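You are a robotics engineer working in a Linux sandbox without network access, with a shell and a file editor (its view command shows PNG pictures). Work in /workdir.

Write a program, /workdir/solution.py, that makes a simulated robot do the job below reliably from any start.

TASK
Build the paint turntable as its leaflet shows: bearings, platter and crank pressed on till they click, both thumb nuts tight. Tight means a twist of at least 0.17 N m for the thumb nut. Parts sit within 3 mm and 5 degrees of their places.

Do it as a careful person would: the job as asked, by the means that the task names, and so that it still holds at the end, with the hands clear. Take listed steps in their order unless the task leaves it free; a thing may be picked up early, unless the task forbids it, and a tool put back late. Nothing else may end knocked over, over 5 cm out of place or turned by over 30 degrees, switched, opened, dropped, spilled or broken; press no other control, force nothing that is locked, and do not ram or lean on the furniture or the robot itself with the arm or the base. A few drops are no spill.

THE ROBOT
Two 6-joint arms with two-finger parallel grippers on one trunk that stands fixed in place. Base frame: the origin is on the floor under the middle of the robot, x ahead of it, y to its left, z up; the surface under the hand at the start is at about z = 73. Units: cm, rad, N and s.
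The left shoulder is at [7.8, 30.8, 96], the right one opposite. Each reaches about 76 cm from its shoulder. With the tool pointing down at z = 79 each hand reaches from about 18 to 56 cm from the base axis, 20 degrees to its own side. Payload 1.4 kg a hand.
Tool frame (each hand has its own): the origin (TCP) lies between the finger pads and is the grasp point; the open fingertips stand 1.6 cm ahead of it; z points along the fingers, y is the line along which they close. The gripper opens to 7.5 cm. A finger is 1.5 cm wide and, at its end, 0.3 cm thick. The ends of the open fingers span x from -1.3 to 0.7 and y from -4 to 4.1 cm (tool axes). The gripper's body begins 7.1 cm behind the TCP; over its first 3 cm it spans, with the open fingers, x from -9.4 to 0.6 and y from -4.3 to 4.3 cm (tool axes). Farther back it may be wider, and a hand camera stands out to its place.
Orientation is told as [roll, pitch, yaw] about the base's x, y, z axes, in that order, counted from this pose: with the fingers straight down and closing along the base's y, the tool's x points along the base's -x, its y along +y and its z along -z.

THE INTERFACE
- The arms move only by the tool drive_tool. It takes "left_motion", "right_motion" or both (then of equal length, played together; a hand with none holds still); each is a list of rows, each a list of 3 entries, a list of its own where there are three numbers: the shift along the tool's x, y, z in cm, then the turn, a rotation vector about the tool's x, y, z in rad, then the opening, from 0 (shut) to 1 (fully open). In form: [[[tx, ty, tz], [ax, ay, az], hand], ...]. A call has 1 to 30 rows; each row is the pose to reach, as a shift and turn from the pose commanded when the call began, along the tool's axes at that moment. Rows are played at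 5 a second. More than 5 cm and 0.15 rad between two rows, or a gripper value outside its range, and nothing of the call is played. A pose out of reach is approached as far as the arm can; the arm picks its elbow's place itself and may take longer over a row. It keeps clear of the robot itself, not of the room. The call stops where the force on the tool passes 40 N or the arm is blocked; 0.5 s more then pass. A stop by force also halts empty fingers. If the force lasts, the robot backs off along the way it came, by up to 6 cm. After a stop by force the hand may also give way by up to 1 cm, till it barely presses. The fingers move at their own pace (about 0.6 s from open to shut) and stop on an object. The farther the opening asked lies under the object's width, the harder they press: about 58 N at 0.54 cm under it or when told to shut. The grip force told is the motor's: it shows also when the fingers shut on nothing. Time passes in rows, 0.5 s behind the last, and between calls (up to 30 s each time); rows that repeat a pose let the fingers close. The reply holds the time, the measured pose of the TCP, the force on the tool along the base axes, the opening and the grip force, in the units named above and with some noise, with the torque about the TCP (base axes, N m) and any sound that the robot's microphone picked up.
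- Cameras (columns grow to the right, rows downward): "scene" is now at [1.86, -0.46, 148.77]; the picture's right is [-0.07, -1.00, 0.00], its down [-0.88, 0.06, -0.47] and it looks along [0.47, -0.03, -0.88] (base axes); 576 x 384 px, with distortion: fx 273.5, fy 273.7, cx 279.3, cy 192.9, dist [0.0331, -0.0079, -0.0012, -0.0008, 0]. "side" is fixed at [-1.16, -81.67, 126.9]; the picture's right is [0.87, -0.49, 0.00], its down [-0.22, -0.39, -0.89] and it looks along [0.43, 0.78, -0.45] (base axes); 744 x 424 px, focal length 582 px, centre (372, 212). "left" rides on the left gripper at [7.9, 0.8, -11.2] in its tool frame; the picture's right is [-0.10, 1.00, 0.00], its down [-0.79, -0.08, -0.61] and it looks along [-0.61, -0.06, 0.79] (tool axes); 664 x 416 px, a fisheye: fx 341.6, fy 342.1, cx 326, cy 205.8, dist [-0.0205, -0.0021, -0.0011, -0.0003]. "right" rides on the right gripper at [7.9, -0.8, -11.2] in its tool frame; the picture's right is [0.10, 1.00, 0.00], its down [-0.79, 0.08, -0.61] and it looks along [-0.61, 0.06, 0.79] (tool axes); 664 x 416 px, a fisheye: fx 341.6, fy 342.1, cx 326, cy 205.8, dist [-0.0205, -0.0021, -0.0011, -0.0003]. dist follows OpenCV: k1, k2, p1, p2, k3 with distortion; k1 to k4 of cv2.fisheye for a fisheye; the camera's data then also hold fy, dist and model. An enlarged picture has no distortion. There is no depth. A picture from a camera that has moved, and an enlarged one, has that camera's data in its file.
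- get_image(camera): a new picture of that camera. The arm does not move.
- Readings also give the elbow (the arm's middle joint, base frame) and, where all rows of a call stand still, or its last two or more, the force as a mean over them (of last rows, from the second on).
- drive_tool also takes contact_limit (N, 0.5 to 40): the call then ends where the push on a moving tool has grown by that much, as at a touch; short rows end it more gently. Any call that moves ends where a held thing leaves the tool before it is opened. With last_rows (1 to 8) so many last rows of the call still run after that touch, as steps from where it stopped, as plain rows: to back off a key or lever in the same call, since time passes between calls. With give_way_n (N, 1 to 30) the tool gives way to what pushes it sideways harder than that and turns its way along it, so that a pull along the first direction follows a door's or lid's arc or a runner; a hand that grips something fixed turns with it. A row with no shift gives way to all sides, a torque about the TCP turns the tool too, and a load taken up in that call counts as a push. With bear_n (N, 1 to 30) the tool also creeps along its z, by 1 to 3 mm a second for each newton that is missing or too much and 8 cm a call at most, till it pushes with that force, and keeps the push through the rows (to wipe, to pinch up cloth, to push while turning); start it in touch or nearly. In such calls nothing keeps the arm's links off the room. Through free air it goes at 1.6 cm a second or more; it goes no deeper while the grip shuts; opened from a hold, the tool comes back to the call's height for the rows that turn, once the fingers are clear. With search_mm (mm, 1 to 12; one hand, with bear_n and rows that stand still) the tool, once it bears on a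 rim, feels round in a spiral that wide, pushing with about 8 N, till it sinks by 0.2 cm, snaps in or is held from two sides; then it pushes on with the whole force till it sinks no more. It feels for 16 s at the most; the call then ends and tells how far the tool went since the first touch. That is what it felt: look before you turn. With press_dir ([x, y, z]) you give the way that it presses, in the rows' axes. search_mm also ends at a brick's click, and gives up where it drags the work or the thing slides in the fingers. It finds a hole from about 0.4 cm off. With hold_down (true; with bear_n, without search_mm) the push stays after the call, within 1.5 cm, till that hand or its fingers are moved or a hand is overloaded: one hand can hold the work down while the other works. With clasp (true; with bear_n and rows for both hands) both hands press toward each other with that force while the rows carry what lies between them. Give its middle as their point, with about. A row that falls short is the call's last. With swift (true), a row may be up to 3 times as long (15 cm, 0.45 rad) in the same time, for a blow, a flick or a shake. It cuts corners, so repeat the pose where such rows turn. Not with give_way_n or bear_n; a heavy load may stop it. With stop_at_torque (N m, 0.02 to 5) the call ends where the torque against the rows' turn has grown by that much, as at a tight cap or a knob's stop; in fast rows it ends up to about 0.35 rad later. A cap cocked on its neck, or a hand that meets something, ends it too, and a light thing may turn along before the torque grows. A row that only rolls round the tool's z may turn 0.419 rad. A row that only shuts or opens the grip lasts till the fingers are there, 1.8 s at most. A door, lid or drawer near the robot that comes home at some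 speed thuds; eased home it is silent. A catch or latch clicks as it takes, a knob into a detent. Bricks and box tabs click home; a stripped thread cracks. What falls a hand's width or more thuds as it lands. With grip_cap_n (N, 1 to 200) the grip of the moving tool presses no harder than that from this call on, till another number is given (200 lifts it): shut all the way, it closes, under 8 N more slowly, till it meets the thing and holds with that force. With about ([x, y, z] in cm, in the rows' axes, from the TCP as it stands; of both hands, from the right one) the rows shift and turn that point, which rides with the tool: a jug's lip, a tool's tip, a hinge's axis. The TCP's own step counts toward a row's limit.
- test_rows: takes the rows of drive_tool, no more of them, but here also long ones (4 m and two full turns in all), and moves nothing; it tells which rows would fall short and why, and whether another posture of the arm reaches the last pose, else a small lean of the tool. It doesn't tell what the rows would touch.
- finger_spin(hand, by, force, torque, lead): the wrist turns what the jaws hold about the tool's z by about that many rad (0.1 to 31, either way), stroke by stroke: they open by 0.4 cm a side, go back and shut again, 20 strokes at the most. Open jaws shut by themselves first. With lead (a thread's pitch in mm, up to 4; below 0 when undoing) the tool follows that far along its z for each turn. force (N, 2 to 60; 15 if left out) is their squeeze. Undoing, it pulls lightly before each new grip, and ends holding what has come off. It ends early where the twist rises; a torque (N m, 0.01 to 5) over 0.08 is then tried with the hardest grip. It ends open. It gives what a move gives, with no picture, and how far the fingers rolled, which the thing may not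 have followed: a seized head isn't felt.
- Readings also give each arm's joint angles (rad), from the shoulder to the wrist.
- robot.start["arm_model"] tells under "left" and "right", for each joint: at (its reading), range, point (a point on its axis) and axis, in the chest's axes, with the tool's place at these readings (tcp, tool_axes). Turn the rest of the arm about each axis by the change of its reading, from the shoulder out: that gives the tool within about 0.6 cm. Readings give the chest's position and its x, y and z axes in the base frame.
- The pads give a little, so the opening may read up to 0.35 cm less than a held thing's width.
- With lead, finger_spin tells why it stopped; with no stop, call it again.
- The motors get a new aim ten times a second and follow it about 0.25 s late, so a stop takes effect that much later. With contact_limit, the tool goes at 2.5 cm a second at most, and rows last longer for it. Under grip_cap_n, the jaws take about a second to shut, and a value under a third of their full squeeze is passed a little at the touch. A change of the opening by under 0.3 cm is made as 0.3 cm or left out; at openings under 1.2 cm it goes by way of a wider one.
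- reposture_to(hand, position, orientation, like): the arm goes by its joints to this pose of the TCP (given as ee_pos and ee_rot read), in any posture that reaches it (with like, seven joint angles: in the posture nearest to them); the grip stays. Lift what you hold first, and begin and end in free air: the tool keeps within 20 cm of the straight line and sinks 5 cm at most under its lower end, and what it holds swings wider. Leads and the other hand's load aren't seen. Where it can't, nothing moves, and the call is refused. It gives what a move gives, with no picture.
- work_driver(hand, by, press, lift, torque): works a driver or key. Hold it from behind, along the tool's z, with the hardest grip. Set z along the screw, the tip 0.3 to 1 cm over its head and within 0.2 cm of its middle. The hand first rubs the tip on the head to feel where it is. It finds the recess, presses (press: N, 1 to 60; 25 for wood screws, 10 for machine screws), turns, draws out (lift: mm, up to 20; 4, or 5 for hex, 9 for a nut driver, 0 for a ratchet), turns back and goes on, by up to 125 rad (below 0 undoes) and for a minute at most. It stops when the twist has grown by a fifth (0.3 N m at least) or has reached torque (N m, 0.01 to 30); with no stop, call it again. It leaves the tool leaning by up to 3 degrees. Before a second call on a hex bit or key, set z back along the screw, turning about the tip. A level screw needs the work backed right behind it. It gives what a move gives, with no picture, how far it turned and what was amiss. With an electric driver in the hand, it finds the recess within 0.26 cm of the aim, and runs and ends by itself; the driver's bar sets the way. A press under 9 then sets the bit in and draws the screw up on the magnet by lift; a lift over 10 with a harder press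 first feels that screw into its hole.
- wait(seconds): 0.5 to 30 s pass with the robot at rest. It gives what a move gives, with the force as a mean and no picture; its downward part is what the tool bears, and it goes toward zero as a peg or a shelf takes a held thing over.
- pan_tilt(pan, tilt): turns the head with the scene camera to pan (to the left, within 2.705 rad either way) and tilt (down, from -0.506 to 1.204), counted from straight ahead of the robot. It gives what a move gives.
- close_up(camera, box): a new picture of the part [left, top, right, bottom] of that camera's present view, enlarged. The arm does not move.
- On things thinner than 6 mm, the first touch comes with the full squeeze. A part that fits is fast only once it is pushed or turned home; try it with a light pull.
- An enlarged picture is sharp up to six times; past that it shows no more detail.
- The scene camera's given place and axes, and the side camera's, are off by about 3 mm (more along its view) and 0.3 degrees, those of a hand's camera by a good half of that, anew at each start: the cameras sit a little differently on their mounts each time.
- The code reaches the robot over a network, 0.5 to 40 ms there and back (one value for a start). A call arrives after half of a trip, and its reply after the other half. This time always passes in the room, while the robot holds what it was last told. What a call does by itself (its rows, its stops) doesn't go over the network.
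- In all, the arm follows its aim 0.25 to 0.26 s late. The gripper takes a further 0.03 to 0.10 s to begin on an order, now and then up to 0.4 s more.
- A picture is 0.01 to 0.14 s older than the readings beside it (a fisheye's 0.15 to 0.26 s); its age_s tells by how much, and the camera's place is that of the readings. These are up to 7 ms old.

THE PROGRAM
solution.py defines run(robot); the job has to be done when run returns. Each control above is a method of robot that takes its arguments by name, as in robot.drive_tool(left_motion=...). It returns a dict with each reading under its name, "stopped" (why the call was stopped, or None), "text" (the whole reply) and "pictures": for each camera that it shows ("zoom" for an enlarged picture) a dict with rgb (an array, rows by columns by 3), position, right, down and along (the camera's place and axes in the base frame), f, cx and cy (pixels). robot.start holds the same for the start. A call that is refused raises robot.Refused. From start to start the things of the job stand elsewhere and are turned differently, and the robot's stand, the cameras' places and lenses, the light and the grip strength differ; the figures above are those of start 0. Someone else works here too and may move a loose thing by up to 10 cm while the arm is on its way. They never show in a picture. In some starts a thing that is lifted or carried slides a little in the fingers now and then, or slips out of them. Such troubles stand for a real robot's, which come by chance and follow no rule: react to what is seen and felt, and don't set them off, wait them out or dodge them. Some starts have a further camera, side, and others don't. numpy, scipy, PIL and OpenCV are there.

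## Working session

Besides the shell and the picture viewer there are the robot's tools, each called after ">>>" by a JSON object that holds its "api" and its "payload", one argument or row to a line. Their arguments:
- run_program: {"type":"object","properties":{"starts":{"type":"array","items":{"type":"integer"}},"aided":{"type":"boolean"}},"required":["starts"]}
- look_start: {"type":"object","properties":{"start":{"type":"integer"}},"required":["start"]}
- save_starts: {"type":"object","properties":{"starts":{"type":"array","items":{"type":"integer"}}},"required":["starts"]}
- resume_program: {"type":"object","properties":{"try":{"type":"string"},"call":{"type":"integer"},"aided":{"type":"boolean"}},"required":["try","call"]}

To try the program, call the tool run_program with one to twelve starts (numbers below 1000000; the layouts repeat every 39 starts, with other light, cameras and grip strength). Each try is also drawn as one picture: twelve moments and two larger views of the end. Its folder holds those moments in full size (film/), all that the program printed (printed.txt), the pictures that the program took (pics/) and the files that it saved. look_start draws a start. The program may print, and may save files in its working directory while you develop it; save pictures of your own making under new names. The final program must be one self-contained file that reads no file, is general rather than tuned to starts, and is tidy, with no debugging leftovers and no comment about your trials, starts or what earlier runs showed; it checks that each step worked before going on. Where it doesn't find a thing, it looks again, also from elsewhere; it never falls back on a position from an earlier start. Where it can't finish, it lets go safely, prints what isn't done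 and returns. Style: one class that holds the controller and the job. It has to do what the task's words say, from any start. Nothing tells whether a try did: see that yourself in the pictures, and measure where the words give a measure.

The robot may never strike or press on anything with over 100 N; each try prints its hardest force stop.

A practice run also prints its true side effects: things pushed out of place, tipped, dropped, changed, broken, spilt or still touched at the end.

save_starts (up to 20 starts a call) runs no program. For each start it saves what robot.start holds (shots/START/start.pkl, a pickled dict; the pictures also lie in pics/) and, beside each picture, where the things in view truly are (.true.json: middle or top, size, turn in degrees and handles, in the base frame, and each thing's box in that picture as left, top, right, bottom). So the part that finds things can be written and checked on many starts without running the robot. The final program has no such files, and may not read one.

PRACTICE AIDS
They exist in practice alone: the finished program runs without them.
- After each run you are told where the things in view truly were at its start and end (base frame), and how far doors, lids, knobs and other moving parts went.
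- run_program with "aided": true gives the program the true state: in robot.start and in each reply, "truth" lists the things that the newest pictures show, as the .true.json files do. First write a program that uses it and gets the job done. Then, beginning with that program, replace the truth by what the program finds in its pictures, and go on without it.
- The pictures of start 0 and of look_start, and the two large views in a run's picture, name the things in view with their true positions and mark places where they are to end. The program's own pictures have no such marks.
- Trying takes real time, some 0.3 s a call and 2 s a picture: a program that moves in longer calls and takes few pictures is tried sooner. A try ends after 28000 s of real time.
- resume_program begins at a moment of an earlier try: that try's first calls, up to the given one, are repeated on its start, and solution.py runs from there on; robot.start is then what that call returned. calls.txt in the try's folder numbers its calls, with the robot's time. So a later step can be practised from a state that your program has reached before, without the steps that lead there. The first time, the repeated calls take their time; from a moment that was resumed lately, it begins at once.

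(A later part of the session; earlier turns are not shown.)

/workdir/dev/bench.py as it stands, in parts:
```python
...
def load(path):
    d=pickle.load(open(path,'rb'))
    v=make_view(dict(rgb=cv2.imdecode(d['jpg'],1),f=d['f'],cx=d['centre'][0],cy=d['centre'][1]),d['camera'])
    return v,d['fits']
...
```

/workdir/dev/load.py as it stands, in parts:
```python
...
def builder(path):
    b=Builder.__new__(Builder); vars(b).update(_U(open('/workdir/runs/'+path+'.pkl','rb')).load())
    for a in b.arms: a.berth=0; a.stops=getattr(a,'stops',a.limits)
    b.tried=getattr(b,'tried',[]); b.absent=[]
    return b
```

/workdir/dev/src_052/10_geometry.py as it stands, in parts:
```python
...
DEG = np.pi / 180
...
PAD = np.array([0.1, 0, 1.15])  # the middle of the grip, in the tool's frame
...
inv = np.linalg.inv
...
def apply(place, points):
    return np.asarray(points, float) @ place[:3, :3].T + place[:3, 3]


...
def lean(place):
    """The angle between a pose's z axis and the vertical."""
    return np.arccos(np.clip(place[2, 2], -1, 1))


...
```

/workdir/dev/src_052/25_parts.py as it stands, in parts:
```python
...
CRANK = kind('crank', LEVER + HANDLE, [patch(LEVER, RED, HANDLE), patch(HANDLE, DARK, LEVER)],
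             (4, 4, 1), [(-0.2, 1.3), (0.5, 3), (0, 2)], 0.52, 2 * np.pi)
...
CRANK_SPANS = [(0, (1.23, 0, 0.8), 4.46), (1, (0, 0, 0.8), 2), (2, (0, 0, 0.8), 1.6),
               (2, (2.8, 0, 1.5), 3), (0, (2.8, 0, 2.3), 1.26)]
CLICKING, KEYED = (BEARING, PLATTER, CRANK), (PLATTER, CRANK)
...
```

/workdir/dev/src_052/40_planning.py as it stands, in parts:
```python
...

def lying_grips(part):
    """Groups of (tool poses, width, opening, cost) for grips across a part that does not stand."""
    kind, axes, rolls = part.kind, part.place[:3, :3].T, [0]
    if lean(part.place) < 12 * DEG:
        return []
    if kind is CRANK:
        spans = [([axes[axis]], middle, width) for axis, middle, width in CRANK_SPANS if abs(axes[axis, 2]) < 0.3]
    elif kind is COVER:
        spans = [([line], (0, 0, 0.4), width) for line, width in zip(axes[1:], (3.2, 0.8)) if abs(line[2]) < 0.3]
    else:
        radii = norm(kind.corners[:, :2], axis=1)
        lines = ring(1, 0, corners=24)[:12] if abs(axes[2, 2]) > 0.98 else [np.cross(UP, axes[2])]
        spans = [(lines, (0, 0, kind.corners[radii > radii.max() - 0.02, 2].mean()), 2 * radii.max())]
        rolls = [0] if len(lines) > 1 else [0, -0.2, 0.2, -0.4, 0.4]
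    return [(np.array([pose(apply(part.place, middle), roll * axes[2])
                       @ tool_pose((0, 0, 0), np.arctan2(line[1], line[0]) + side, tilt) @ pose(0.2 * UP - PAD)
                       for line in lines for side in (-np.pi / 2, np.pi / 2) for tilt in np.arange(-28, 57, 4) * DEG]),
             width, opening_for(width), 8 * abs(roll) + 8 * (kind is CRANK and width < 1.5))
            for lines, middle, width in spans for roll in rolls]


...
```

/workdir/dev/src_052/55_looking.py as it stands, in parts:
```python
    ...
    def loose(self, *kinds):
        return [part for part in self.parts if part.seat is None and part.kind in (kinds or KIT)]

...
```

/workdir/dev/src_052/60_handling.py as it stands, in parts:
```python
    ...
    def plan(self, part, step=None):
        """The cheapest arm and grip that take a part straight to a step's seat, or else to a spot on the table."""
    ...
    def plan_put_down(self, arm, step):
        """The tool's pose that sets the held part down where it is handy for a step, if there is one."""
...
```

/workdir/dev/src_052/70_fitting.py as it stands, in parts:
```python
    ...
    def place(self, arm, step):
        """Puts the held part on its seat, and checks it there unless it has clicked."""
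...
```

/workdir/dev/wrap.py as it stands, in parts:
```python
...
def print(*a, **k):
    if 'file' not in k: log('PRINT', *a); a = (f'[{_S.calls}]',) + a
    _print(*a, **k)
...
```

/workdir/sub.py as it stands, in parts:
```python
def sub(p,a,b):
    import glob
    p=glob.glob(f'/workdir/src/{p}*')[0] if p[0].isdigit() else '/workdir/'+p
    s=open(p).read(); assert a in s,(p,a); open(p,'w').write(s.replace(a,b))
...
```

```bash
cd /workdir && cat src/60_handling.py
```

```text
    # ------------------------------------------------------------ choosing grips

    def nearly_seated(self, step):
        """The lowest pose in which the hand has to have room around a step's part."""
        return lifted(self.base.place @ step.seat, 0.9 if step.kind is BEARING else 0.3)

    def seating_costs(self, step, arm, grips, obstacles):
        """For each grip, the cost of the best way to hold the part at its seat; a socket wants room to turn."""
        kind, goal = step.kind, self.nearly_seated(step)
        if kind is COVER:
            return rate(arm, goal @ inv(grips), kind.hold.width + 1, obstacles)[0]
        holds = np.array([spin(turn) @ grip_pose(kind, kind.hold.places[0], (kind.hold.headings or [0])[0], tilt)
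                          for tilt in TILTS for turn in np.arange(24) * 15 * DEG])
        costs = rate(arm, goal @ holds, kind.hold.width + 1, obstacles)[0].reshape(len(TILTS), -1)
        if kind in KEYED:
            costs += 0.15 * cramped(costs, 1) + 0.1 * cramped(costs, 2)
        return costs.min(1)[np.abs(upright_tilt(grips)[:, None] - TILTS).argmin(1)]

    def grip_costs(self, arm, part, tools, opening, obstacles):
        """What it costs to take a part in each of these tool poses: room, a view of it, and grips that have failed."""
        costs, angles = rate(arm, tools, opening, obstacles)
        middle, eyes = apply(part.place, part.kind.middle), (tools @ arm.mount)[:, :3, 3]
        costs += 0.3 * norm(angles - arm.read, axis=1)
        costs += 6 * out_of_sight(obstacles, middle, eyes + 1.6 * UP)
        costs += 20 * out_of_sight(obstacles, middle, eyes + HOVER * UP)
        for earlier in self.tried:
            if earlier.part.kind is part.kind and earlier.arm is arm:
                costs += 14 * np.exp(-(((tools - earlier.tool) / [0.8, 0.8, 0.8, 2.5]) ** 2).sum((1, 2)))
        return costs

    def plan(self, part, step=None):
        """The cheapest arm and grip that take a part straight to a step's seat, or else to a spot on the table."""
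        best, obstacles = SimpleNamespace(part=part, cost=np.inf), self.obstacles(part)
        groups = standing_grips(part) + ([] if step else lying_grips(part))
        groups += [(tools, width, width + 0.9, extra + 9) for tools, width, opening, extra in groups
                   if opening < width + 2]
        for tools, width, opening, extra in groups:
            grips, wanted, tools = inv(tools) @ part.place, tools, off_table(tools, opening, part)
            extra = extra + (np.maximum((tools - wanted)[:, 2, 3] - 0.3, 0) / 0.15) ** 2
            if part.kind is COVER:
                extra += np.abs(carried(inv(grips), PAD[None])[:, 0, 0])
            if part.kind is CRANK and extra.min() < best.cost:
                extra += 60 * runs_into(part, tools, opening)
            if step:
                extra += (upright_tilt(grips) / 0.3) ** 2
            else:
                leans = least_lean(grips)
                extra += np.where(leans < part.kind.hold.settles, 10 * leans, 16 + 10 * leans * upside_down(part))
                extra += (np.arccos(-tools[:, 2, 2]) / 0.6) ** 2
            for arm in self.arms:
                if extra.min() > best.cost:
                    break
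                costs = extra + self.grip_costs(arm, part, tools, opening, obstacles)
                if step and costs.min() < best.cost:
                    costs += self.seating_costs(step, arm, grips, obstacles)
                k = costs.argmin()
                if costs[k] < best.cost:
                    best = SimpleNamespace(part=part, cost=costs[k], arm=arm, tool=tools[k], width=width,
                                           opening=opening)
        return best

    # ------------------------------------------------------------ picking up and putting down

    def see_part(self, arm, part, reach):
        """Measures a loose part with the hand's camera. Returns the velocity with which it wanders."""
        kind, middle = part.kind, apply(part.place, part.kind.middle)
        reach += restless(part) * min(WANDER * (self.reply['clock'] + 1 - part.seen), 7)
        view = self.look(arm, middle, norm(np.ptp(kind.corners, axis=0)) / 2 + reach)
        guesses = [part.place]
        if kind in GEARS and reach > 1:
            guesses += [part.place @ spin(kind.period * share) for share in (1 / 3, 2 / 3)]
        if kind is NUT and reach > 1:
            guesses.append(part.place @ pose(kind.middle, (np.pi, 0, 0)) @ pose(-kind.middle))
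        free = kind in GEARS + [CRANK] or lean(part.place) > 0.1
        spread = [0.7, 0.7, 0.5, 0.1, 0.1, 0.1] if free else [0.7, 0.7, 0.2, 0.02, 0.02, 0.1]
        nearer = [other for other in [self.base, *self.parts]
                  if other is not part and in_front(other, middle, view.camera[:3, 3])]
        blockers = self.own_fingers(arm) + solids_of(nearer)
        match = fit(view, guesses, kind.patches, reach, spread, blockers)
        if match.score < 0.4 and reach > 1 and kind is not COVER:
            floor = apply(part.place, kind.corners)[:, 2].min()
            for turns in attitudes(kind, 0):
                guesses = [resting(view, kind, turn, middle, floor) for turn in turns]
                other = fit(view, guesses, kind.patches, reach, [0.7, 0.7, 0.5, 0.1, 0.1, 0.1], blockers)
                match = other if other.score > max(match.score + 0.08, 0.38) else match
        if match.score < (0.22 if kind is COVER else 0.3):
            self.absent.append(part)
            raise Setback(f'the {kind.name} is not where it was')
        velocity = (apply(match.place, kind.middle) - middle) * [1, 1, 0] / (self.reply['clock'] - part.seen)
        part.place, part.seen = match.place, self.reply['clock']
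        return velocity * restless(part)

    def see_grip(self, arm, view, slack):
        """Measures how the held part sits in the hand; slack, 1 for a fresh grip, is how much slide to expect."""
        tool, kind = self.tool_of(arm), arm.held.kind
        spread = np.array([0.3, 0.1, 0.3, 0.005, 0.05, 0.01] if kind is COVER else [0.3, 0.3, 0.3, 0.06, 0.06, 0.08])
        match = fit(view, [tool @ arm.grip], kind.patches, 0.4 + 0.6 * slack, slack * spread, self.own_fingers(arm))
        if match.score < 0.8 * arm.clarity:
            guesses = [tool @ pose(PAD, (0, turn, 0)) @ pose(-PAD) @ arm.grip for turn in (0, -0.15, 0.15, -0.3, 0.3)]
            slid = fit(view, guesses, kind.patches, 1.3, 1.5 * spread, self.own_fingers(arm))
            match = slid if slid.score > match.score + 0.04 else match
        if match.score < (0.15 if kind is COVER else 0.2):
            raise Setback(f'the {kind.name} is not seen in the hand')
        arm.grip, arm.clarity = inv(tool) @ match.place, match.score

    def check_hold(self, arm):
        """Makes sure by the opening that the part is still between the fingers."""
        if abs(arm.width - arm.span) > 0.45:
            raise Setback(f'the {arm.held.kind.name} is not in the fingers')

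    def close_in(self, arm, point, leeway):
        """Brings the pads to a point in fine steps; they may end too low by leeway."""
        for _ in range(3):
            miss = point - apply(self.tool_of(arm), PAD)
            if miss[2] < -1:
                raise Setback("something is in the fingers' way")
            if norm(miss[:2]) < 0.12 and -0.12 < miss[2] < leeway:
                return
            self.nudge(arm, PAD, point, tolerance=0.08)
            miss = point - apply(self.tool_of(arm), PAD)
            if not -0.12 < miss[2] < leeway:
                self.lower(arm, -miss[2])

    def pick(self, plan):
        """Takes a part as planned, corrected by what the hand's camera shows on the way.

        Returns False, with the hand empty, if the part turns out to lie another way and needs a new plan.
        """
        arm, part, kind, opening = plan.arm, plan.part, plan.part.kind, plan.opening
        planned, obstacles = part.place, self.obstacles(part)
        self.tried.append(plan)
        self.hover(arm, plan.tool, HOVER, opening=opening)
        for reach, height in ((2.5, 1.6), (0.6, 0)):
            eye = (self.tool_of(arm) @ arm.mount)[None, :3, 3]
            if height or not out_of_sight(obstacles, apply(part.place, kind.middle), eye)[0]:
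                lead = GRAB_TIME * self.see_part(arm, part, reach)
            tool = off_table(pose(lead) @ moved_with(kind, plan.tool, planned, part.place), opening, part)[0]
            change = inv(planned) @ part.place
            if height and ((norm(twist(change)[3:]) if kind.hold.headings else lean(change)) > 14 * DEG
                           or rate(arm, tool[None], opening, obstacles)[0][0] > plan.cost + 25):
                return False
            if norm((tool - self.tool_of(arm))[:2, 3]) > 0.5:
                self.glide(arm, pose((*(tool - self.tool_of(arm))[:2, 3], 0)) @ self.tool_of(arm))
            self.glide(arm, lifted(tool, height), 5)
        if norm(lead) < 0.4:
            self.close_in(arm, apply(tool, PAD), 0.2 if kind in GEARS else 0.5)
        self.relax(arm, 0, 3)
        if arm.width > plan.width + 0.1:
            self.settle(arm)
        if abs(arm.width - plan.width) > 0.45:
            self.relax(arm, opening, 3)
            raise Setback(f'the fingers miss the {kind.name}')
        if kind is COVER and not self.fixtures:
            self.fixtures.append((part.place, COVER_REST))
        arm.held, arm.span, arm.clarity = part, plan.width, 0.5
        arm.grip = squared(kind, inv(self.tool_of(arm)) @ pose(lead) @ part.place, apply(inv(planned) @ plan.tool, PAD))
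        self.rise(arm)
        self.check_hold(arm)
        middle = apply(self.tool_of(arm) @ arm.grip, kind.middle)
        self.see_grip(arm, self.look(arm, middle, norm(np.ptp(kind.corners, axis=0)) / 2 + 0.4), 1)
        return True

    def let_go(self, arm):
        self.relax(arm)
        self.relax(arm, arm.width + 1, 2)
        part, arm.held = arm.held, None
        part.place, part.seen = self.tool_of(arm) @ arm.grip, self.reply['clock']

    def put_down_poses(self, arm, away):
        """Tool poses that set the held part on free spots, and their costs; away rules out the spot that it came from.

        It is set upright if the grip allows that, on its side if it was upside down, and else as it lay. Spots near
        the table's edge cost more, most of all for a gear, which may roll.
        """
        part, kind, tool, heights = arm.held, arm.held.kind, self.tool_of(arm), self.heights()
        taken = raised(np.maximum(heights, ~self.bare), solids_of([part]) * away)
        room = cv2.distanceTransform((taken == 0).astype(np.uint8), cv2.DIST_L2, 5) * CELL
        spots = GRID[::10, ::10][((room > 2.8) & (np.abs(GRID - [41, -5]) < [20, 40]).all(2))[::10, ::10]]
        spots = spots[np.argsort(norm(spots - (tool + self.base.place)[:2, 3] / 2, axis=1))[:70]]
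        tilts = np.unique(np.clip(upright_tilt(arm.grip) / DEG, [-8, -20, -26, -34, -44], [24, 36, 43, 50, 58])) * DEG
        turns = [tool_pose((0, 0, 0), 0, tilt) for tilt in tilts] + [pose(turn=twist(part.place @ inv(arm.grip))[3:])]
        leans = np.array([lean(turn @ arm.grip) for turn in turns])
        tipping = np.where(leans < kind.hold.settles + 2 * DEG, 12 * leans,
                           20 + 40 * np.abs(leans - (88 * DEG if upside_down(part) else lean(part.place))))
        turns = np.array([spin(yaw) @ turn for turn in turns for yaw in np.arange(18) * 20 * DEG])
        tools = np.tile(turns, (len(spots), 1, 1, 1))
        tools[..., :2, 3] = spots[:, None] - (turns @ arm.grip @ pose(kind.middle))[:, :2, 3]
        tools[..., 2, 3] = [TABLE - apply(turn @ arm.grip, kind.corners)[:, 2].min() for turn in turns]
        clear = off_table(tools, arm.span + 1)
        around = room[cell_of(carried(clear, apply(arm.grip, skin(kind.bulk, 1.5))))].min(1)
        costs = (10 * (clear[:, 2, 3] - tools[..., 2, 3].ravel()) + np.tile(np.repeat(tipping, 18), len(spots))
                 + 8 * np.exp(-around / 1.5) + 0.1 * norm(clear[:, :2, 3] - tool[:2, 3], axis=1))
        chosen = (around > 1) & (costs < 36)
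        inland = cv2.distanceTransform(morphed(self.bare, cv2.MORPH_CLOSE, 8).astype(np.uint8), cv2.DIST_L2, 5) * CELL
        costs += (50 if kind in GEARS else 12) * np.exp(-inland[cell_of(clear[:, :3, 3])] / 4)
        return clear[chosen], costs[chosen] + rate(arm, clear[chosen], arm.span + 1, widened(heights))[0]

    def plan_put_down(self, arm, step):
        """The tool's pose that sets the held part down where it is handy for a step, if there is one."""
        kind, tried, best = arm.held.kind, [], (np.inf, None)
        tools, costs = self.put_down_poses(arm, step is None)
        for k in np.argsort(costs):
            if costs[k] > best[0] - 3 or len(tried) > 30 or np.isinf(costs[k]):
                break
            part = SimpleNamespace(kind=kind, place=tools[k] @ arm.grip)
            if not overturned(part):
                part.place = pose((*part.place[:2, 3], TABLE)) @ spin(heading(inv(swung(part.place)) @ part.place))
            marks = apply(part.place, [[6 * (kind in (COVER, CRANK)), 0, 0], [0, 0, 6]])
            if all(norm(marks - others, axis=1).max() > 5 for others in tried):
                tried.append(marks)
                onward = self.plan(part, None if overturned(part) else step).cost if step else 0
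                best = min(best, (costs[k] + min(onward, 100), k))
        if best[1] is None:
            raise Setback(f'there is no room for the {kind.name}')
        return tools[best[1]]

    def put_down(self, arm, step=None):
        """Sets the held part down on the table and lifts the hand off it."""
        tool = self.plan_put_down(arm, step)
        self.hover(arm, tool, 4)
        self.glide(arm, lifted(tool, 0.5), 5)
        self.lower(arm, (self.tool_of(arm) - tool)[2, 3] + 0.2, 1)
        self.let_go(arm)
        self.relax(arm, opening_for(arm.span) + 0.6, 2)
        self.rise(arm, speed=6)

    # ------------------------------------------------------------ getting hold of the next part

    def set_aside(self, parts, step=None):
        """Sets the handiest of these parts down on a free spot, or first a neighbour that leaves no room for the hand.

        Returns the kind of part that was moved, if any.
        """
        plan = min((self.plan(part) for part in parts), key=lambda plan: plan.cost)
        if plan.cost > CROWDED:
            others = [self.plan(other) for other in self.loose()
                      if other is not plan.part and norm((other.place - plan.part.place)[:2, 3]) < 7]
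            others = [other for other in others if other.cost < CROWDED]
            if others:
                plan, step = min(others, key=lambda other: norm((other.part.place - plan.part.place)[:2, 3])), None
        if plan.cost > 2 * CROWDED:
            self.absent.append(plan.part)
            raise Setback(f'the {plan.part.kind.name} is out of reach')
        if not self.pick(plan):
            return None
        self.put_down(plan.arm, step)
        for _ in range(4):
            if restless(plan.part):
                plan = self.plan(plan.part)
                if plan.cost < 2 * CROWDED and self.pick(plan):
                    self.put_down(plan.arm, step)
        self.survey()
        return plan.part.kind

    def search(self, kind):
        """Looks for a part from above with the hands' cameras, and then under the parts that could hide it."""
        for x, y, radius in ((*self.base.place[:2, 3], 16), (36, -22, 30), (58, -22, 30), (58, 12, 30), (36, 12, 30)):
            arm = self.arms[int(y > 0)]
            if not self.loose(kind) and self.view_from_above(arm, np.array([x, y, TABLE])):
                view = self.look(arm, [x, y, TABLE], radius)
                for on_base in (False, True):
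                    self.collect(view, against_table(view), on_base)
        moved = []
        while not self.loose(kind):
            parts = [part for part in self.loose(*GEARS, PLATTER)
                     if part.kind not in moved and self.clutter[cell_of(part.place[:3, 3])] == 0]
            if not parts or len(moved) > 6:
                raise Setback(f'no {kind.name} is in sight')
            moved.append(self.set_aside([part for part in parts if part.kind in GEARS] or parts))

    def fetch(self, step):
        """Takes a part for a step in a grip that reaches its seat, and returns the arm that has it."""
        for attempt in range(7):
            if not self.loose(step.kind):
                self.search(step.kind)
            plan = min((self.plan(part, step) for part in self.loose(step.kind)), key=lambda plan: plan.cost)
            awkward = step.kind is PLATTER and (plan.cost > 15 or lean(plan.tool) < 152 * DEG)
            if plan.cost > 30 or awkward and not attempt:
                self.set_aside(self.loose(step.kind), step)
            elif self.pick(plan):
                return plan.arm
        raise Setback(f'no grip takes the {step.kind.name} to its place')
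```

```bash
cd /workdir && cat dev/load.py | head -80; cat dev/x8.py | head -80; cat sub.py; cat mk.sh
```

```text
import glob,pickle,time,sys,os
for _f in sorted(glob.glob('/workdir/src/*.py')): exec(compile(open(_f).read(),_f,'exec')) if os.path.basename(_f)<'50' else None
exec(compile(''.join(open(_f).read() for _f in sorted(glob.glob('/workdir/src/[5-9]*.py'))),'cls','exec'))
sys.path.insert(0,'/workdir')
from summ2 import things_of
np.set_printoptions(precision=2,suppress=True,linewidth=170)
def dec(p):
    p=dict(p); p['rgb']=cv2.imdecode(p['png'],1); return p
def rec_of(s): return pickle.load(open(sorted(glob.glob(f'/workdir/runs/01[5-9]_start{s}/rec.pkl'))[-1],'rb'))
def gam(im): return (255*(np.clip(im,0,255)/255)**.8).astype(np.uint8)
def dots(im,u,col=(255,0,255),r=10):
    for p in u:
        if np.abs(p).max()<5000: cv2.circle(im,tuple(np.round(p*16).astype(int)),r,col,-1,cv2.LINE_AA,4)
    return im
def crop(view,place,patches,size=360,hidden=None,text='',grow=1.3):
    u=pixels(view,outline(view,place,patches)[0])
    if len(u)==0: u=np.array([[0,0],view.image.shape[1::-1]])
    c=(u.min(0)+u.max(0))/2; s=(u.max(0)-u.min(0)).max()*grow+10; sc=size/s
    M=np.array([[sc,0,size/2-c[0]*sc],[0,sc,size/2-c[1]*sc]])
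    im=cv2.warpAffine(gam(view.image),M,(size,size),flags=cv2.INTER_CUBIC)
    u=pixels(view,outline(view,place,patches,hidden)[0]); dots(im,u*sc+M[:,2],r=8)
    for i,t in enumerate(text.split('\n')): cv2.putText(im,t,(3,13+14*i),0,.42,(0,0,0),3);cv2.putText(im,t,(3,13+14*i),0,.42,(255,255,0),1)
    return im
def sheet(ims,n,out='/workdir/pics/m.png'):
    ims=list(ims); H=max(i.shape[0] for i in ims);W=max(i.shape[1] for i in ims)
    ims=[np.pad(i,((0,H-i.shape[0]),(0,W-i.shape[1]),(0,0))) for i in ims]
    while len(ims)%n: ims.append(ims[0]*0)
    cv2.imwrite(out,np.vstack([np.hstack(ims[i:i+n]) for i in range(0,len(ims),n)])[...,::-1])
import json
def scenes(run):
    out=[]
    for f in sorted(glob.glob(f'/workdir/runs/{run}/pics/*zoom.json'),key=lambda f:int(os.path.basename(f).split('_')[0])):
        j=json.load(open(f))
        if j['position'][2]>140: out.append(f)
    return [out[i:i+6] for i in range(0,len(out),6)]
def pic(f): return dict(json.load(open(f)),rgb=cv2.imread(f[:-4]+'png')[...,::-1])
def scene(run,k): return mosaic([make_view(p,camera_of(p)) for p in map(pic,scenes(run)[k])])
def around(v,p,r=6,size=360):
    u=pixels(v,apply(inv(v.camera),p)); s=size/2/(r*v.f/norm(v.camera[:3,3]-p))
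    return cv2.warpAffine(gam(v.image),np.array([[s,0,size/2-u[0]*s],[0,s,size/2-u[1]*s]]),(size,size),flags=cv2.INTER_CUBIC)
class _U(pickle.Unpickler):
    def persistent_load(s,n): return {k.name:k for k in KIT}[n]
def builder(path):
    b=Builder.__new__(Builder); vars(b).update(_U(open('/workdir/runs/'+path+'.pkl','rb')).load())
    for a in b.arms: a.berth=0; a.stops=getattr(a,'stops',a.limits)
    b.tried=getattr(b,'tried',[]); b.absent=[]
    return b
# full job, or the drop experiment on the starts named in DROPS
DROPS = {6: 'nut2 sleeve1 green1 cover0 bearing1 blue1 crank0 nut1', 8: 'platter2 yellow1 nut1 green2 sleeve1 cover0 crank0 bearing1',
         9: 'blue2 sleeve1 nut2 platter1 yellow2 cover0 crank1 nut0', 11: 'cover1 nut2 green1 platter2 bearing1 sleeve0 blue0 crank2'}
def which(robot):
    for s in DROPS:
        st = pickle.load(open(f'/workdir/shots/{s}/start.pkl', 'rb'))
        if norm(np.array(st['left_ee_pos']) - robot.start['left_ee_pos']) + norm(np.array(st['right_ee_pos']) - robot.start['right_ee_pos']) < .3: return s
RNG = np.random.default_rng(1)
def release(b, arm, tilt, gap):
    part = arm.held; kind = part.kind; h = b.heights(); ob = widened(h)
    room = cv2.distanceTransform((np.maximum(h, ~b.bare) == 0).astype(np.uint8), cv2.DIST_L2, 5) * CELL
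    spots = GRID[::6, ::6][((room > 3.5) & (np.abs(GRID - [42, -5]) < [22, 40]).all(2))[::6, ::6]]
    tools, backs = [], []
    for sp in spots:
        br = np.arctan2(*(sp - arm.points[0, :2])[::-1])
        for d in (-.6, -.3, 0, .3, .6):
            t = tool_pose((*sp, 0), br + d, tilt) @ pose(-PAD); t[2, 3] += TABLE + gap - apply(t @ arm.grip, kind.corners)[:, 2].min()
            tools.append(t); backs.append(tool_pose((*sp, TABLE + 1.3), br + d, -18 * DEG) @ pose(-PAD))
    tools = off_table(tools, 7)
    around = room[cell_of(carried(tools, apply(arm.grip, skin(kind.bulk, 1.5))))].min(1)
    c = rate(arm, tools, 7, ob)[0] + np.minimum(rate(arm, np.array(backs), 7, ob)[0], 20) + 10 * np.exp(-around / 2) + 3 * RNG.random(len(tools))
    t = tools[c.argmin()]; log('RELEASE cost', c.min())
    b.hover(arm, t, 3); b.glide(arm, t, 5); b.let_go(arm); b.relax(arm, 7, 2); b.rise(arm, speed=6); b.survey()
def tip_over(b, part):
    kind = part.kind; best = None
    if kind in (COVER, CRANK):
        groups = standing_grips(part) + lying_grips(part)
    else:
        radii = norm(kind.corners[:, :2], axis=1); mid = apply(part.place, (0, 0, kind.corners[radii > radii.max() - 0.02, 2].mean())); z = part.place[:3, 2]
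        heads = np.arange(24) * 15 * DEG if lean(part.place) < .5 else [np.arctan2(z[1], z[0]), np.arctan2(z[1], z[0]) + np.pi]
        tools = np.array([tool_pose(mid, hd, t * DEG) @ pose(.2 * UP - PAD) for hd in heads for t in (-26, -20, -14, -8)])
        groups = [(tools, 2 * radii.max(), opening_for(2 * radii.max()), 0)]
    for tools, w, o, _ in groups:
        tools = off_table(tools, o)
        after = np.arccos((tool_pose((0, 0, 0), 0, 57 * DEG) @ inv(tools) @ part.place)[:, 2, 2])
        for arm in b.arms:
            c = rate(arm, tools, o, b.obstacles(part))[0] - 15 * after
            if best is None or c.min() < best.c: best = SimpleNamespace(c=c.min(), cost=50, arm=arm, part=part, tool=tools[c.argmin()], width=w, opening=o)
    if np.isinf(best.c) or not b.pick(best): raise Setback('cannot tip')
    release(b, best.arm, 57 * DEG, .4)
def experiment(b, s):
    b.persist(b.prepare)
    for item in DROPS[s].split():
        step = [st for st in b.steps if item[:-1] in st.kind.name][0]; kind = step.kind; b.step = step; log('=========', item)
        def show(tag): log('STATE', item, tag, [(p.place[:3, 3], round(lean(p.place) / DEG), round(getattr(p, 'score', 0), 2)) for p in b.loose(kind)]); print(tag, item, [round(lean(p.place) / DEG) for p in b.loose(kind)])
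        try:
            plan = min((b.plan(p) for p in b.loose(kind)), key=lambda p: p.cost)
            if not b.pick(plan): raise Setback('replan')
            others = [p.place[:3, 3] for p in b.loose(kind) if p is not plan.part]
            if item[-1] == '0': release(b, plan.arm, upright_tilt(plan.arm.grip).clip(-.2, .6) + .25, 5)
            else:
                release(b, plan.arm, upright_tilt(plan.arm.grip).clip(-.4, .75), .1)
                for _ in range(int(item[-1])):
                    tip_over(b, max(b.loose(kind), key=lambda p: min([norm(p.place[:3, 3] - o) for o in others] + [99]))); show('tipped')
        except Exception as e: log('SETUP FAILED', repr(e)); b.persist(b.free_hands); b.survey(); others = []
        show('dropped')
        def recover():
            hide = [p for p in b.loose(kind) if any(norm(p.place[:3, 3] - o) < 1.5 for o in others)]
            loose = Builder.loose
            b.loose = lambda *k: [p for p in loose(b, *k) if not (k == (kind,) and any(norm(p.place[:3, 3] - o) < 1.5 for o in others))]
            try: arm = b.fetch(step)
            finally: del b.loose
            log('GOT', item, 'clarity', arm.clarity, 'tilt', upright_tilt(arm.grip) / DEG); b.put_down(arm); b.survey()
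        global HEAD_POSES
        HEAD_POSES = HEAD_POSES[:4]
        print('recovered' if b.persist(recover) else 'FAILED', item); b.persist(b.free_hands)
    b.park(b.arms)
def run(robot):
    t0 = time.time()
    try:
        b = Builder(_Robot(robot)); s = which(robot)
        experiment(b, s) if s else b.build()
    except Exception: log(traceback.format_exc()); raise
    finally: log('real', round(time.time() - t0), 'cpu', round(time.process_time()), 'rss', __import__('resource').getrusage(0).ru_maxrss // 1000)
def sub(p,a,b):
    import glob
    p=glob.glob(f'/workdir/src/{p}*')[0] if p[0].isdigit() else '/workdir/'+p
    s=open(p).read(); assert a in s,(p,a); open(p,'w').write(s.replace(a,b))
def cut(p,a,b,new):
    """replace from marker a up to (not including) marker b"""
    import glob
    p=glob.glob(f'/workdir/src/{p}*')[0] if p[0].isdigit() else '/workdir/'+p
    s=open(p).read(); i=s.index(a); j=s.index(b,i+1) if b else len(s); open(p,'w').write(s[:i]+new+s[j:])
#!/bin/sh
# mk.sh [dev script]: builds solution.py from src (with the dev wrapper and script if one is given)
cd /workdir
if [ -n "$1" ]; then cat src/[1-8]*.py dev/wrap.py "$1" > solution.py; else cat src/*.py > solution.py; fi
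python -m py_compile solution.py
```

```bash
cd /workdir && cat src/80_job.py src/65_placing.py; cat dev/wrap.py
```

```text
    # ------------------------------------------------------------ the job

    def prepare(self):
        """Finds the kit and calibrates both arms on the base."""
        if not self.base:
            self.survey()
        for arm in self.arms[::-1]:
            self.calibrate(arm)
        if self.by_hand:
            self.survey()

    def carry_out(self, step):
        """Does whatever is left of a step of the leaflet."""
        if step.doubted:
            self.second_opinion(step)
        if not step.part:
            self.place(self.fetch(step), step)
        if step.kind is NUT and step.proofs < PROOFS:
            self.screw_down(step)
        if step.kind in CLICKING and not self.clicked:
            self.press(step)
        for arm in self.arms:
            if not self.parked(arm):
                self.rise(arm, 3)

    def free_hands(self):
        """Lifts the hands off whatever they touch, and sets down what they still hold."""
        for arm in self.arms:
            if self.parked(arm):
                continue
            if arm.held and self.clicked:
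                self.leave(arm, self.step)
            self.relax(arm, 0 if arm.held else arm.width + 1, 3)
            if arm.width < 0.3:
                arm.held = None
            lowest = apply(self.tool_of(arm), hand_points(arm.width))[:, 2].min()
            if lowest < TABLE + 8:
                self.rise(arm, min(TABLE + 9 - lowest, HOVER), 5)
            self.anchor(arm)
            if arm.held:
                self.put_down(arm, self.step if arm.held.kind is self.step.kind else None)

    def persist(self, action, *arguments):
        """Carries out an action; after a setback it frees the hands, looks afresh and tries again."""
        for attempt, head in enumerate(HEAD_POSES):
            try:
                if attempt:
                    self.free_hands()
                    self.survey(head)
                action(*arguments)
                return True
            except self.troubles as reason:
                print(f'Setback: {reason}.')
        return False

    def build(self):
        """Works through the leaflet in its order, takes the hands clear and tells how it went."""
        if self.persist(self.prepare):
            for step in self.steps:
                self.step, self.clicked, self.tried, self.absent = step, False, [], []
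                self.owed += step.kind in CLICKING
                for arm in self.arms:
                    arm.berth = 0.0
                step.done = self.persist(self.carry_out, step)
                if not step.done:
                    break
        for _ in range(3):
            try:
                if not all(step.done for step in self.steps):
                    self.free_hands()
                self.park(self.arms)
                break
            except self.troubles as reason:
                print(f'Setback: {reason}.')
        undone = [step.kind.name for step in self.steps if not step.done]
        if self.owed > 0 and not undone:
            undone.append('a push fit that popped out has not clicked again')
        print('Not done: ' + ', '.join(undone) + '.' if undone else 'The turntable is built.')

    # ------------------------------------------------------------ putting in place

    def see_base(self, arm, view, guess, reach, spread, without=None):
        """Measures the base, and how the gears on it are turned."""
        tool = self.tool_of(arm)
        blockers = self.own_fingers(arm) + ([(tool @ arm.grip, arm.held.kind.bulk)] if arm.held else [])
        match, gears = fit(view, [guess], self.assembly((), without), reach, spread, blockers), []
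        for gear in [] if self.fitted(COVER) else self.fitted(*GEARS):
            if gear is without or norm(gear.place[:2, 3] - tool[:2, 3]) > 9:
                continue
            turns = [match.place @ gear.seat @ spin(gear.kind.period * share) for share in (0, 0.25, 0.5, 0.75)]
            teeth = fit(view, turns, gear.kind.patches, 0.4, [0.2, 0.2, 0.05, 0.01, 0.01, 0.1], blockers)
            if teeth.score > 0.3 and teeth.count > 50:
                gear.seat = pose(gear.seat[:3, 3]) @ spin(heading(inv(match.place) @ teeth.place))
                gears.append(gear)
        if gears:
            match = fit(view, [match.place], self.assembly(gears, without), 0.4, spread, blockers)
        if match.score < 0.19:
            raise Setback('the base is not where it was')
        self.set_base(match.place)
        return match.place

    def look_at_work(self, arm):
        """A picture of the held part and of what lies under it."""
        return self.look(arm, apply(self.tool_of(arm), PAD + [1.5, 0, 1]), 12 if arm.held.kind is COVER else 7.5)

    def observe(self, arm, base, roughly=False):
        """Measures the held part and the base in one picture. Returns the base's pose and the part's pose on it."""
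        self.check_hold(arm)
        view = self.look_at_work(arm)
        self.see_grip(arm, view, 0.6 if roughly else 0.2)
        spread = [0.5, 0.5, 0.3, 0.01, 0.01, 0.02] if roughly else [0.12, 0.12, 0.1, 0.005, 0.005, 0.005]
        base = self.see_base(arm, view, base, 1.5 if roughly else 0.5, spread)
        return base, inv(base) @ self.tool_of(arm) @ arm.grip

    def carry_to(self, arm, step):
        """Brings the held part over its seat, turned as suits the arm and its camera best."""
        kind = step.kind
        turns = [0] if kind is COVER else np.arange(36) * 10 * DEG
        holds = np.array([spin(turn) @ inv(arm.grip) for turn in turns])
        tools = self.nearly_seated(step) @ holds
        costs, angles = rate(arm, tools, kind.hold.width + 1, self.obstacles())
        over = self.base.place @ pose((step.seat[0, 3], 0, step.entry + 2.3)) @ holds
        costs[solve_joints(arm, over, angles, arm.offset)[1] < 0.03] = np.inf
        if kind in KEYED:
            costs += 0.5 * cramped(costs, 3)
        crosswise = tools[:, :3, 1] @ self.base.place[:3, 1]
        k = np.argmin(costs + 0.2 * norm(angles - arm.read, axis=1) + 1.5 * crosswise ** 2)
        if np.isinf(costs[k]):
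            raise Setback(f'the {kind.name} does not reach its place in this grip')
        self.travel(arm, solve_joints(arm, over[k], angles[k], arm.offset)[0][0])

    def come_beside(self, arm, step):
        """Sets a held gear down beside its neighbour with a tooth facing a gap, so that they can mesh sideways."""
        kind, base = step.kind, self.base.place
        neighbour, = self.fitted(GEARS[GEARS.index(kind) - 1])
        beside = np.array([step.seat[0, 3] + 0.55, 0, step.entry + 0.18])
        for attempt in range(5):
            base, local = self.observe(arm, base, attempt == 0)
            meshing = (0.5 - heading(neighbour.seat) / neighbour.kind.period) * kind.period
            turn = wrap(meshing - heading(local), kind.period)
            if (np.abs(local[:3, 3] - beside) < [0.3, 0.15, 0.15]).all() and abs(turn) < 0.06:
                return
            if local[2, 3] > 1.4:
                self.glide(arm, base @ pose(beside + 0.7 * UP) @ spin(heading(local) + turn) @ inv(arm.grip), 4)
            self.glide(arm, base @ pose(beside) @ spin(heading(local) + turn) @ inv(arm.grip), 3, free=False)

    def line_up(self, arm, step):
        """Sets the held part just over the mouth of its seat, by the camera. Returns what was seen there last."""
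        kind, base = step.kind, self.base.place
        gap = 0.12 if kind in GEARS[1:] else 0.55 if kind is COVER else 0.35
        for attempt in range(8):
            base, local = self.observe(arm, base, attempt == 0 and kind not in GEARS[1:])
            now, turn = base @ local, wrap(-heading(local)) if kind is COVER else None
            mouth = base @ pose((step.seat[0, 3], 0, step.entry)) @ spin(heading(local) + (turn or 0))
            arc = self.speeds_of(arm, now[:3, 3])[:3, 1]
            arc /= arc[2]
            above = now[2, 3] - mouth[2, 3]
            miss, turn_miss = norm(mouth[:3, 3] + above * arc - now[:3, 3]), 9 * abs(turn or 0)
            if above < -0.1 and miss < 0.25 and kind in GEARS[1:]:
                break
            askew = lean(local) > (0.02 if kind is COVER else 0.04)
            if askew or abs(above - gap - 0.1) > 0.3 or miss > 0.45 or turn_miss > 0.3:
                self.glide(arm, pose(gap * arc) @ mouth @ inv(arm.grip), 4)
                turn = turn and wrap(heading(mouth) - heading(self.tool_of(arm) @ arm.grip))
            elif max(miss, turn_miss) < 0.05 + 0.008 * attempt:
                break
            self.nudge(arm, arm.grip[:3, 3], mouth[:3, 3], turn, 9)
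        return base, inv(base) @ self.tool_of(arm) @ arm.grip


# ======================= dev wrapper =======================
import pickle, os, sys, time, traceback, functools
np.set_printoptions(precision=2, suppress=True, linewidth=200)
_LOG = open('log.txt', 'w'); _S = SimpleNamespace(calls=0, clock=0, depth=0, b=None, pic=0, view=None, truth=None)
def log(*a): print(f'[{_S.calls:4d} {_S.clock:6.1f}] ' + ' ' * _S.depth + ' '.join(str(x) for x in a), file=_LOG, flush=True)
class _Robot:
    def __init__(s, r): s.r = r; s.start = r.start; s.Refused = r.Refused
    def __getattr__(s, n):
        f = getattr(s.r, n)
        def g(**k):
            _S.calls += 1; rep = f(**k); _S.clock = rep.get('clock', _S.clock)
            if n != 'close_up': _S.widths = (getattr(_S, 'widths', []) + [(rep.get('right_grip_width'), rep.get('left_grip_width'))])[-4:]
            if rep.get('truth'): _S.truth = rep['truth']
            if n != 'close_up':
                extra = [l for l in rep['text'].split('\n') if l.strip() and not l.startswith(('left_', 'right_', 'clock', 'chest', 'head', 'stops so far', 'right joints allow', 'left joints allow'))]
                if rep.get('stopped') or extra or n not in ('drive_tool', 'wait'): log('  >', n, rep.get('stopped'), ' / '.join(extra)[:400])
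            return rep
        return g
def _gam(im): return (255 * (np.clip(im, 0, 255) / 255) ** .8).astype(np.uint8)
_fit = fit
def fit(view, guesses, patches, reach, spread, blockers=()):
    m = _fit(view, guesses, patches, reach, spread, blockers)
    if hasattr(view, 'n'):
        d = twist(inv(guesses[0]) @ m.place)
        log(f'fit pic{view.n} score {m.score:.2f} n {m.count} d(mm) {d[:3]*10} (deg) {d[3:]/DEG} at {m.place[:3,3]} lean {lean(m.place)/DEG:.1f}')
        mask = np.zeros(view.image.shape[:2], np.uint8)
        for pl, pc in blockers: paint(view, pl, pc, mask)
        for p in pixels(view, outline(view, m.place, patches, mask)[0]):
            cv2.circle(view.drawn, tuple(np.round(p * 16).astype(int)), 10, (255, 0, 255), -1, cv2.LINE_AA, 4)
        cv2.imwrite(f'v{view.n:03d}.jpg', view.drawn[..., ::-1])
        view.fits.append(dict(guesses=guesses, reach=reach, spread=spread, blockers=blockers, patches=patches, place=m.place, score=m.score))
        pickle.dump(dict(jpg=view.jpg, camera=view.camera, f=view.f, centre=view.centre, fits=view.fits), open(f'v{view.n:03d}.pkl', 'wb'))
    return m
_look = Builder.look
def _look2(self, arm, point, radius):
    raw = {}; cu = self.robot.close_up
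    class R:
        def close_up(s, **k): r = cu(**k); raw['p'] = r['pictures']['zoom']; return r
        def wait(s, **k): return keep.wait(**k)
    keep = self.robot; self.robot = R()
    try: v = _look(self, arm, point, radius)
    finally: self.robot = keep
    v.n = _S.calls; v.drawn = _gam(v.image); v.fits = []; v.jpg = cv2.imencode('.jpg', raw['p']['rgb'], [1, 97])[1]
    cv2.imwrite(f'v{v.n:03d}.jpg', v.drawn[..., ::-1])
    return v
Builder.look = _look2
def _short(x):
    if isinstance(x, SimpleNamespace) and hasattr(x, 'width') and hasattr(x, 'cost'): return '%s %s c%.1f w%.1f o%.1f tilt%.0f at %s lean %.0f' % (x.arm.name, x.part.kind.name, x.cost, x.width, x.opening, np.arccos(-x.tool[2, 2]) / DEG, x.part.place[:3, 3], lean(x.part.place) / DEG)
    if isinstance(x, SimpleNamespace) and hasattr(x, 'holds'): return '%s c%.1f n%d tilt%.0f' % (x.arm.name, x.cost, len(x.holds), np.arccos(-x.holds[0][2, 2]) / DEG)
    if isinstance(x, SimpleNamespace): return getattr(x, 'name', None) or getattr(getattr(x, 'kind', None), 'name', None) or 'ns'
    if callable(x): return 'f'
    if isinstance(x, np.ndarray): return str(x[:3, 3]) if x.shape == (4, 4) else str(x) if x.size < 8 else 'arr'
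    if isinstance(x, (list, tuple)): return '[' + ','.join(_short(y) for y in x[:3]) + ']'
    return f'{x:.2f}' if isinstance(x, float) else str(x)[:30]
def _trace(name):
    f = getattr(Builder, name)
    def g(self, *a, **k):
        head = name + '(' + ', '.join(_short(x) for x in a if name not in ('observe', 'sink', 'push', 'push_home') or not isinstance(x, np.ndarray)) + ')'; leaf = name in LEAF; c0 = _S.calls
        if not leaf: log(head)
        _S.depth += 1
        try: r = f(self, *a, **k)
        except Exception as e:
            log('!!', name, type(e).__name__, e, 'w0', getattr(_S, 'widths', '')) if not getattr(e, 'told', 0) else None; e.told = 1; raise
        finally: _S.depth -= 1
        tail = ''
        if a and hasattr(a[0], 'read'):
            arm = a[0]; t = self.tool_of(arm)
            tail = (f"tcp {t[:3,3]} " if name in ('glide', 'travel', 'wiggle', 'anchor', 'lower') else '') + f"w {arm.width} F {self.reply[arm.name+'_wrist_force']}"
            if name == 'close_in': tail += f' d(mm) {(apply(t,PAD)-a[1])*10}'
            if name == 'twist_on': tail += f' tip {apply(t, [0, 0, 1.6]) - a[1]}'
            if name == 'glide': e = twist(inv(a[1]) @ t); tail += f' err(mm) {(t-a[1])[:3,3]*10} deg {e[3:]/DEG}'
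            if name == 'nudge': tail += f' pulses {_S.calls-c0} d(mm) {(apply(t,a[1])-a[2])*10} brk {arm.breakaway[3:]/DEG}'
            if name == 'travel': tail += f' q {arm.read/DEG} miss {(arm.read-a[1])/DEG}'
            if name == 'calibrate': tail = f'offset {arm.offset/DEG} mount {arm.mount[:3,3]} origin {arm.origin} base {self.base.place[:3,3]} {heading(self.base.place)/DEG:.1f} fr {arm.friction/DEG} sag {arm.sag/DEG}'
            if arm.held and self.base and name in ('lower', 'line_up', 'observe', 'sink', 'push'):
                base = r[0] if name in ('line_up', 'observe') else getattr(_S, 'base', self.base.place); _S.base = base
                l = inv(base) @ t @ arm.grip; tail += f' part {l[:3,3]} lean {lean(l)/DEG:.1f} hd {heading(l)/DEG:.1f}'
        if name == 'inspect': tail = f'seat {a[1].part.seat[2,3]:.2f} base {r[:3,3]} {heading(r)/DEG:.1f} w {a[0].width}'; r0, r = r, None
        if name in ('survey', 'collect'): tail = 'missing ' + ','.join(k.name for k in self.missing()) + (f' base {self.base.place[:3,3]} {heading(self.base.place)/DEG:.1f}' if name == 'survey' else '')
        if name == 'carry_out': checkpoint(self)
        if leaf or name in TAIL: log(head if leaf else '=' + name, '' if r is None or name in ('observe', 'line_up') else '-> ' + _short(r), tail)
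        return r0 if name == 'inspect' else r
    setattr(Builder, name, g)
LEAF = {'glide', 'nudge', 'travel', 'lower', 'push', 'sink', 'observe', 'plan_strokes', 'twist_on', 'wiggle', 'inspect', 'plan_put_down', 'anchor'}
TAIL = {'calibrate', 'survey', 'collect', 'close_in'}
QUIET = set('listen take_readings tool_of speeds_of play paced follow path_through obstacles heights pushing look assembly set_base check_hold look_at_work see_grip see_base see_part rise scene_view loose fitted relax settle parked park hover own_fingers missing view_from_above nearly_seated seating_costs grip_costs plan put_down_poses stroke persist build prepare see_seat'.split())
_print = print
def print(*a, **k):
    if 'file' not in k: log('PRINT', *a); a = (f'[{_S.calls}]',) + a
    _print(*a, **k)
for _n in list(vars(Builder)):
    if not _n.startswith('_') and _n not in QUIET and callable(getattr(Builder, _n)): _trace(_n)
_KINDS = {k.name: k for k in KIT}
class _P(pickle.Pickler):
    def persistent_id(s, o): return o.name if any(o is k for k in KIT) else None
class _U(pickle.Unpickler):
    def persistent_load(s, n): return _KINDS[n]
def checkpoint(b):
    d = {k: v for k, v in vars(b).items() if k not in ('robot', 'troubles')}
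    d['lenses'] = {n: dict(p, rgb=np.zeros(p['rgb'].shape[:2] + (0,), np.uint8)) for n, p in d['lenses'].items()}
    _P(open(f'ck{_S.calls:04d}.pkl', 'wb')).dump(d); log('CHECKPOINT', _S.calls)
def restore(robot, path):
    b = Builder.__new__(Builder); vars(b).update(_U(open(path, 'rb')).load()); b.robot = _Robot(robot); _S.calls = int(path[-8:-4]); return b
def truth(b, name, arm=None):
    r = b.robot.get_image(camera=(arm or b.arms[0]).name)
    for t in r.get('truth') or []:
        if name in t['name']: log('TRUTH', {k: v for k, v in t.items() if k not in ('box', 'size')})
def where(b, arm, base, tag=''):
    t = b.tool_of(arm); l = inv(base) @ t
    log(tag, 'tip', apply(l, [0, 0, 1.6]), 'lean', round(180 - lean(l) / DEG, 1), 'F', b.reply[arm.name + '_wrist_force'], 'T', b.reply[arm.name + '_wrist_torque'], 'w', arm.width, 'aim-read', (arm.aim - arm.read) / DEG)
def side(b, point, r=4.0, cam='side'):
    p = b.lenses[cam]; c = apply(inv(camera_of(p)), point); u = np.array([p['cx'], p['cy']]) + p['f'] * c[:2] / c[2]; h = r * p['f'] / c[2]
    z = b.robot.close_up(camera=cam, box=[int(u[0] - 1.5 * h), int(u[1] - h), int(u[0] + 1.5 * h), int(u[1] + h)])['pictures']['zoom']
    cv2.imwrite(f's{_S.calls:03d}.jpg', _gam(z['rgb'])[..., ::-1])
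def check(b, arm, base, step):
    v = b.look_at_work(arm); keep = arm.grip.copy(), b.base.place.copy()
    b.see_grip(arm, v, 0.2); base = b.see_base(arm, v, base, 0.4, [0.1, 0.1, 0.1, 0.005, 0.005, 0.005])
    l = inv(base) @ b.tool_of(arm) @ arm.grip; d = l[:3, 3] - [step.seat[0, 3], 0, 0]; ray = (inv(base) @ v.camera)[:3, 3] - l[:3, 3]; ray /= norm(ray)
    log('CHECK', step.kind.name, 'off(mm)', d * 10, 'lean', round(lean(l) / DEG, 1), 'hd', round(heading(l) / DEG, 1), 'ray', ray, 'F', b.reply[arm.name + '_wrist_force'])
    return base
def tour(b, arm, targets, radius=9, dist=19, poses=((0, 0), (-0.9, 0.2), (0.9, 0.2), (0, 0.5), (-1.6, 0), (1.6, 0))):
    """views for measuring: pickles (jpg, camera, f, centre, tool, width)"""
    out = []; ob = b.obstacles(); ray = np.array([-np.sin(0.3), 0, np.cos(0.3)])
    for c in targets:
        br = np.arctan2(*(c - arm.points[0])[1::-1])
        for sw, tilt in poses:
            for d in (dist, dist + 3, dist + 6, dist + 10):
                t = tool_pose(c, br + sw, tilt) @ pose(-arm.mount[:3, 3] - d * ray); q, room = solve_joints(arm, t, offset=arm.offset); di, h = gaps(ob, t[None], hand_points(7.5))
                if room[0] > .08 and di.min() > 1.5 and h.min() > 4 and platform_gaps(arm, q, hand_points(7.5))[0] > 0.2:
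                    b.travel(arm, q[0], 7.5); v = b.look(arm, c, radius)
                    out.append(dict(jpg=v.jpg, camera=v.camera, f=v.f, centre=v.centre, tool=b.tool_of(arm), width=arm.width, target=c)); break
    pickle.dump(dict(views=out, base=b.base.place, parts=[(p.kind.name, p.place, p.seat) for p in b.parts]), open('tour.pkl', 'wb'))
```

```bash
cd /workdir && cat > _e.py <<'EOF'
from sub import *
sub('25', '''               (2, (2.8, 0, 1.5), 3), (0, (2.8, 0, 2.3), 1.26)]''', '''               (2, (2.8, 0, 1.5), 3), (0, (2.8, 0, 2.3), 1.26), (1, (2.8, 0, 2.3), 1.26)]''')
sub('40', '''def lying_grips(part):
    """Groups of (tool poses, width, opening, cost) for grips across a part that does not stand."""
    kind, axes, rolls = part.kind, part.place[:3, :3].T, [0]
    if lean(part.place) < 12 * DEG:
        return []
''', '''def lying_grips(part):
    """Groups of (tool poses, width, opening, cost) for grips across a part that does not stand.

    A crank that stands gets them as a last resort, for its own grip needs room at both of its ends.
    """
    kind, axes, rolls = part.kind, part.place[:3, :3].T, [0]
    stands = lean(part.place) < 12 * DEG
    if stands and kind is not CRANK:
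        return []
''')
sub('40', '''8 * abs(roll) + 8 * (kind is CRANK and width < 1.5))''', '''8 * abs(roll) + 8 * (kind is CRANK and width < 1.5) + 15 * stands)''')
EOF
python _e.py && cat > dev/t70.py <<'EOF'
exec(open('/workdir/dev/load.py').read())
b=builder('052_start93/ck0871')
v=pickle.load(open('/workdir/runs/052_start93/v906.pkl','rb'))
part=b.loose(CRANK)[0]; part.place=v['fits'][0]['place']; print(part.place)
step=b.steps[-1]
def show(p): print(p.arm.name,'cost %.1f w %.2f o %.1f tilt %.0f'%(p.cost,p.width,p.opening,np.arccos(-p.tool[2,2])/DEG), apply(inv(part.place)@p.tool,PAD))
t=time.time(); show(b.plan(part,step)); p=b.plan(part); show(p); print(time.time()-t)
arm=p.arm; arm.held=part; arm.span=p.width; arm.grip=inv(p.tool)@part.place
tool=b.plan_put_down(arm,step); pl=tool@arm.grip; print(pl[:3,3],lean(pl)/DEG)
EOF
python dev/t70.py
```

```text
[[ -0.82   0.57   0.02  43.46]
 [ -0.57  -0.82   0.02 -28.87]
 [  0.03   0.01   1.    73.12]
 [  0.     0.     0.     1.  ]]
right cost 62.0 w 4.46 o 6.3 tilt 25 [1.23 0.   1.03]
right cost 17.6 w 2.00 o 3.8 tilt 12 [ 0.04 -0.    0.77]
0.40836119651794434
[ 41.23 -22.51  73.01] 0.4058149160858385
```

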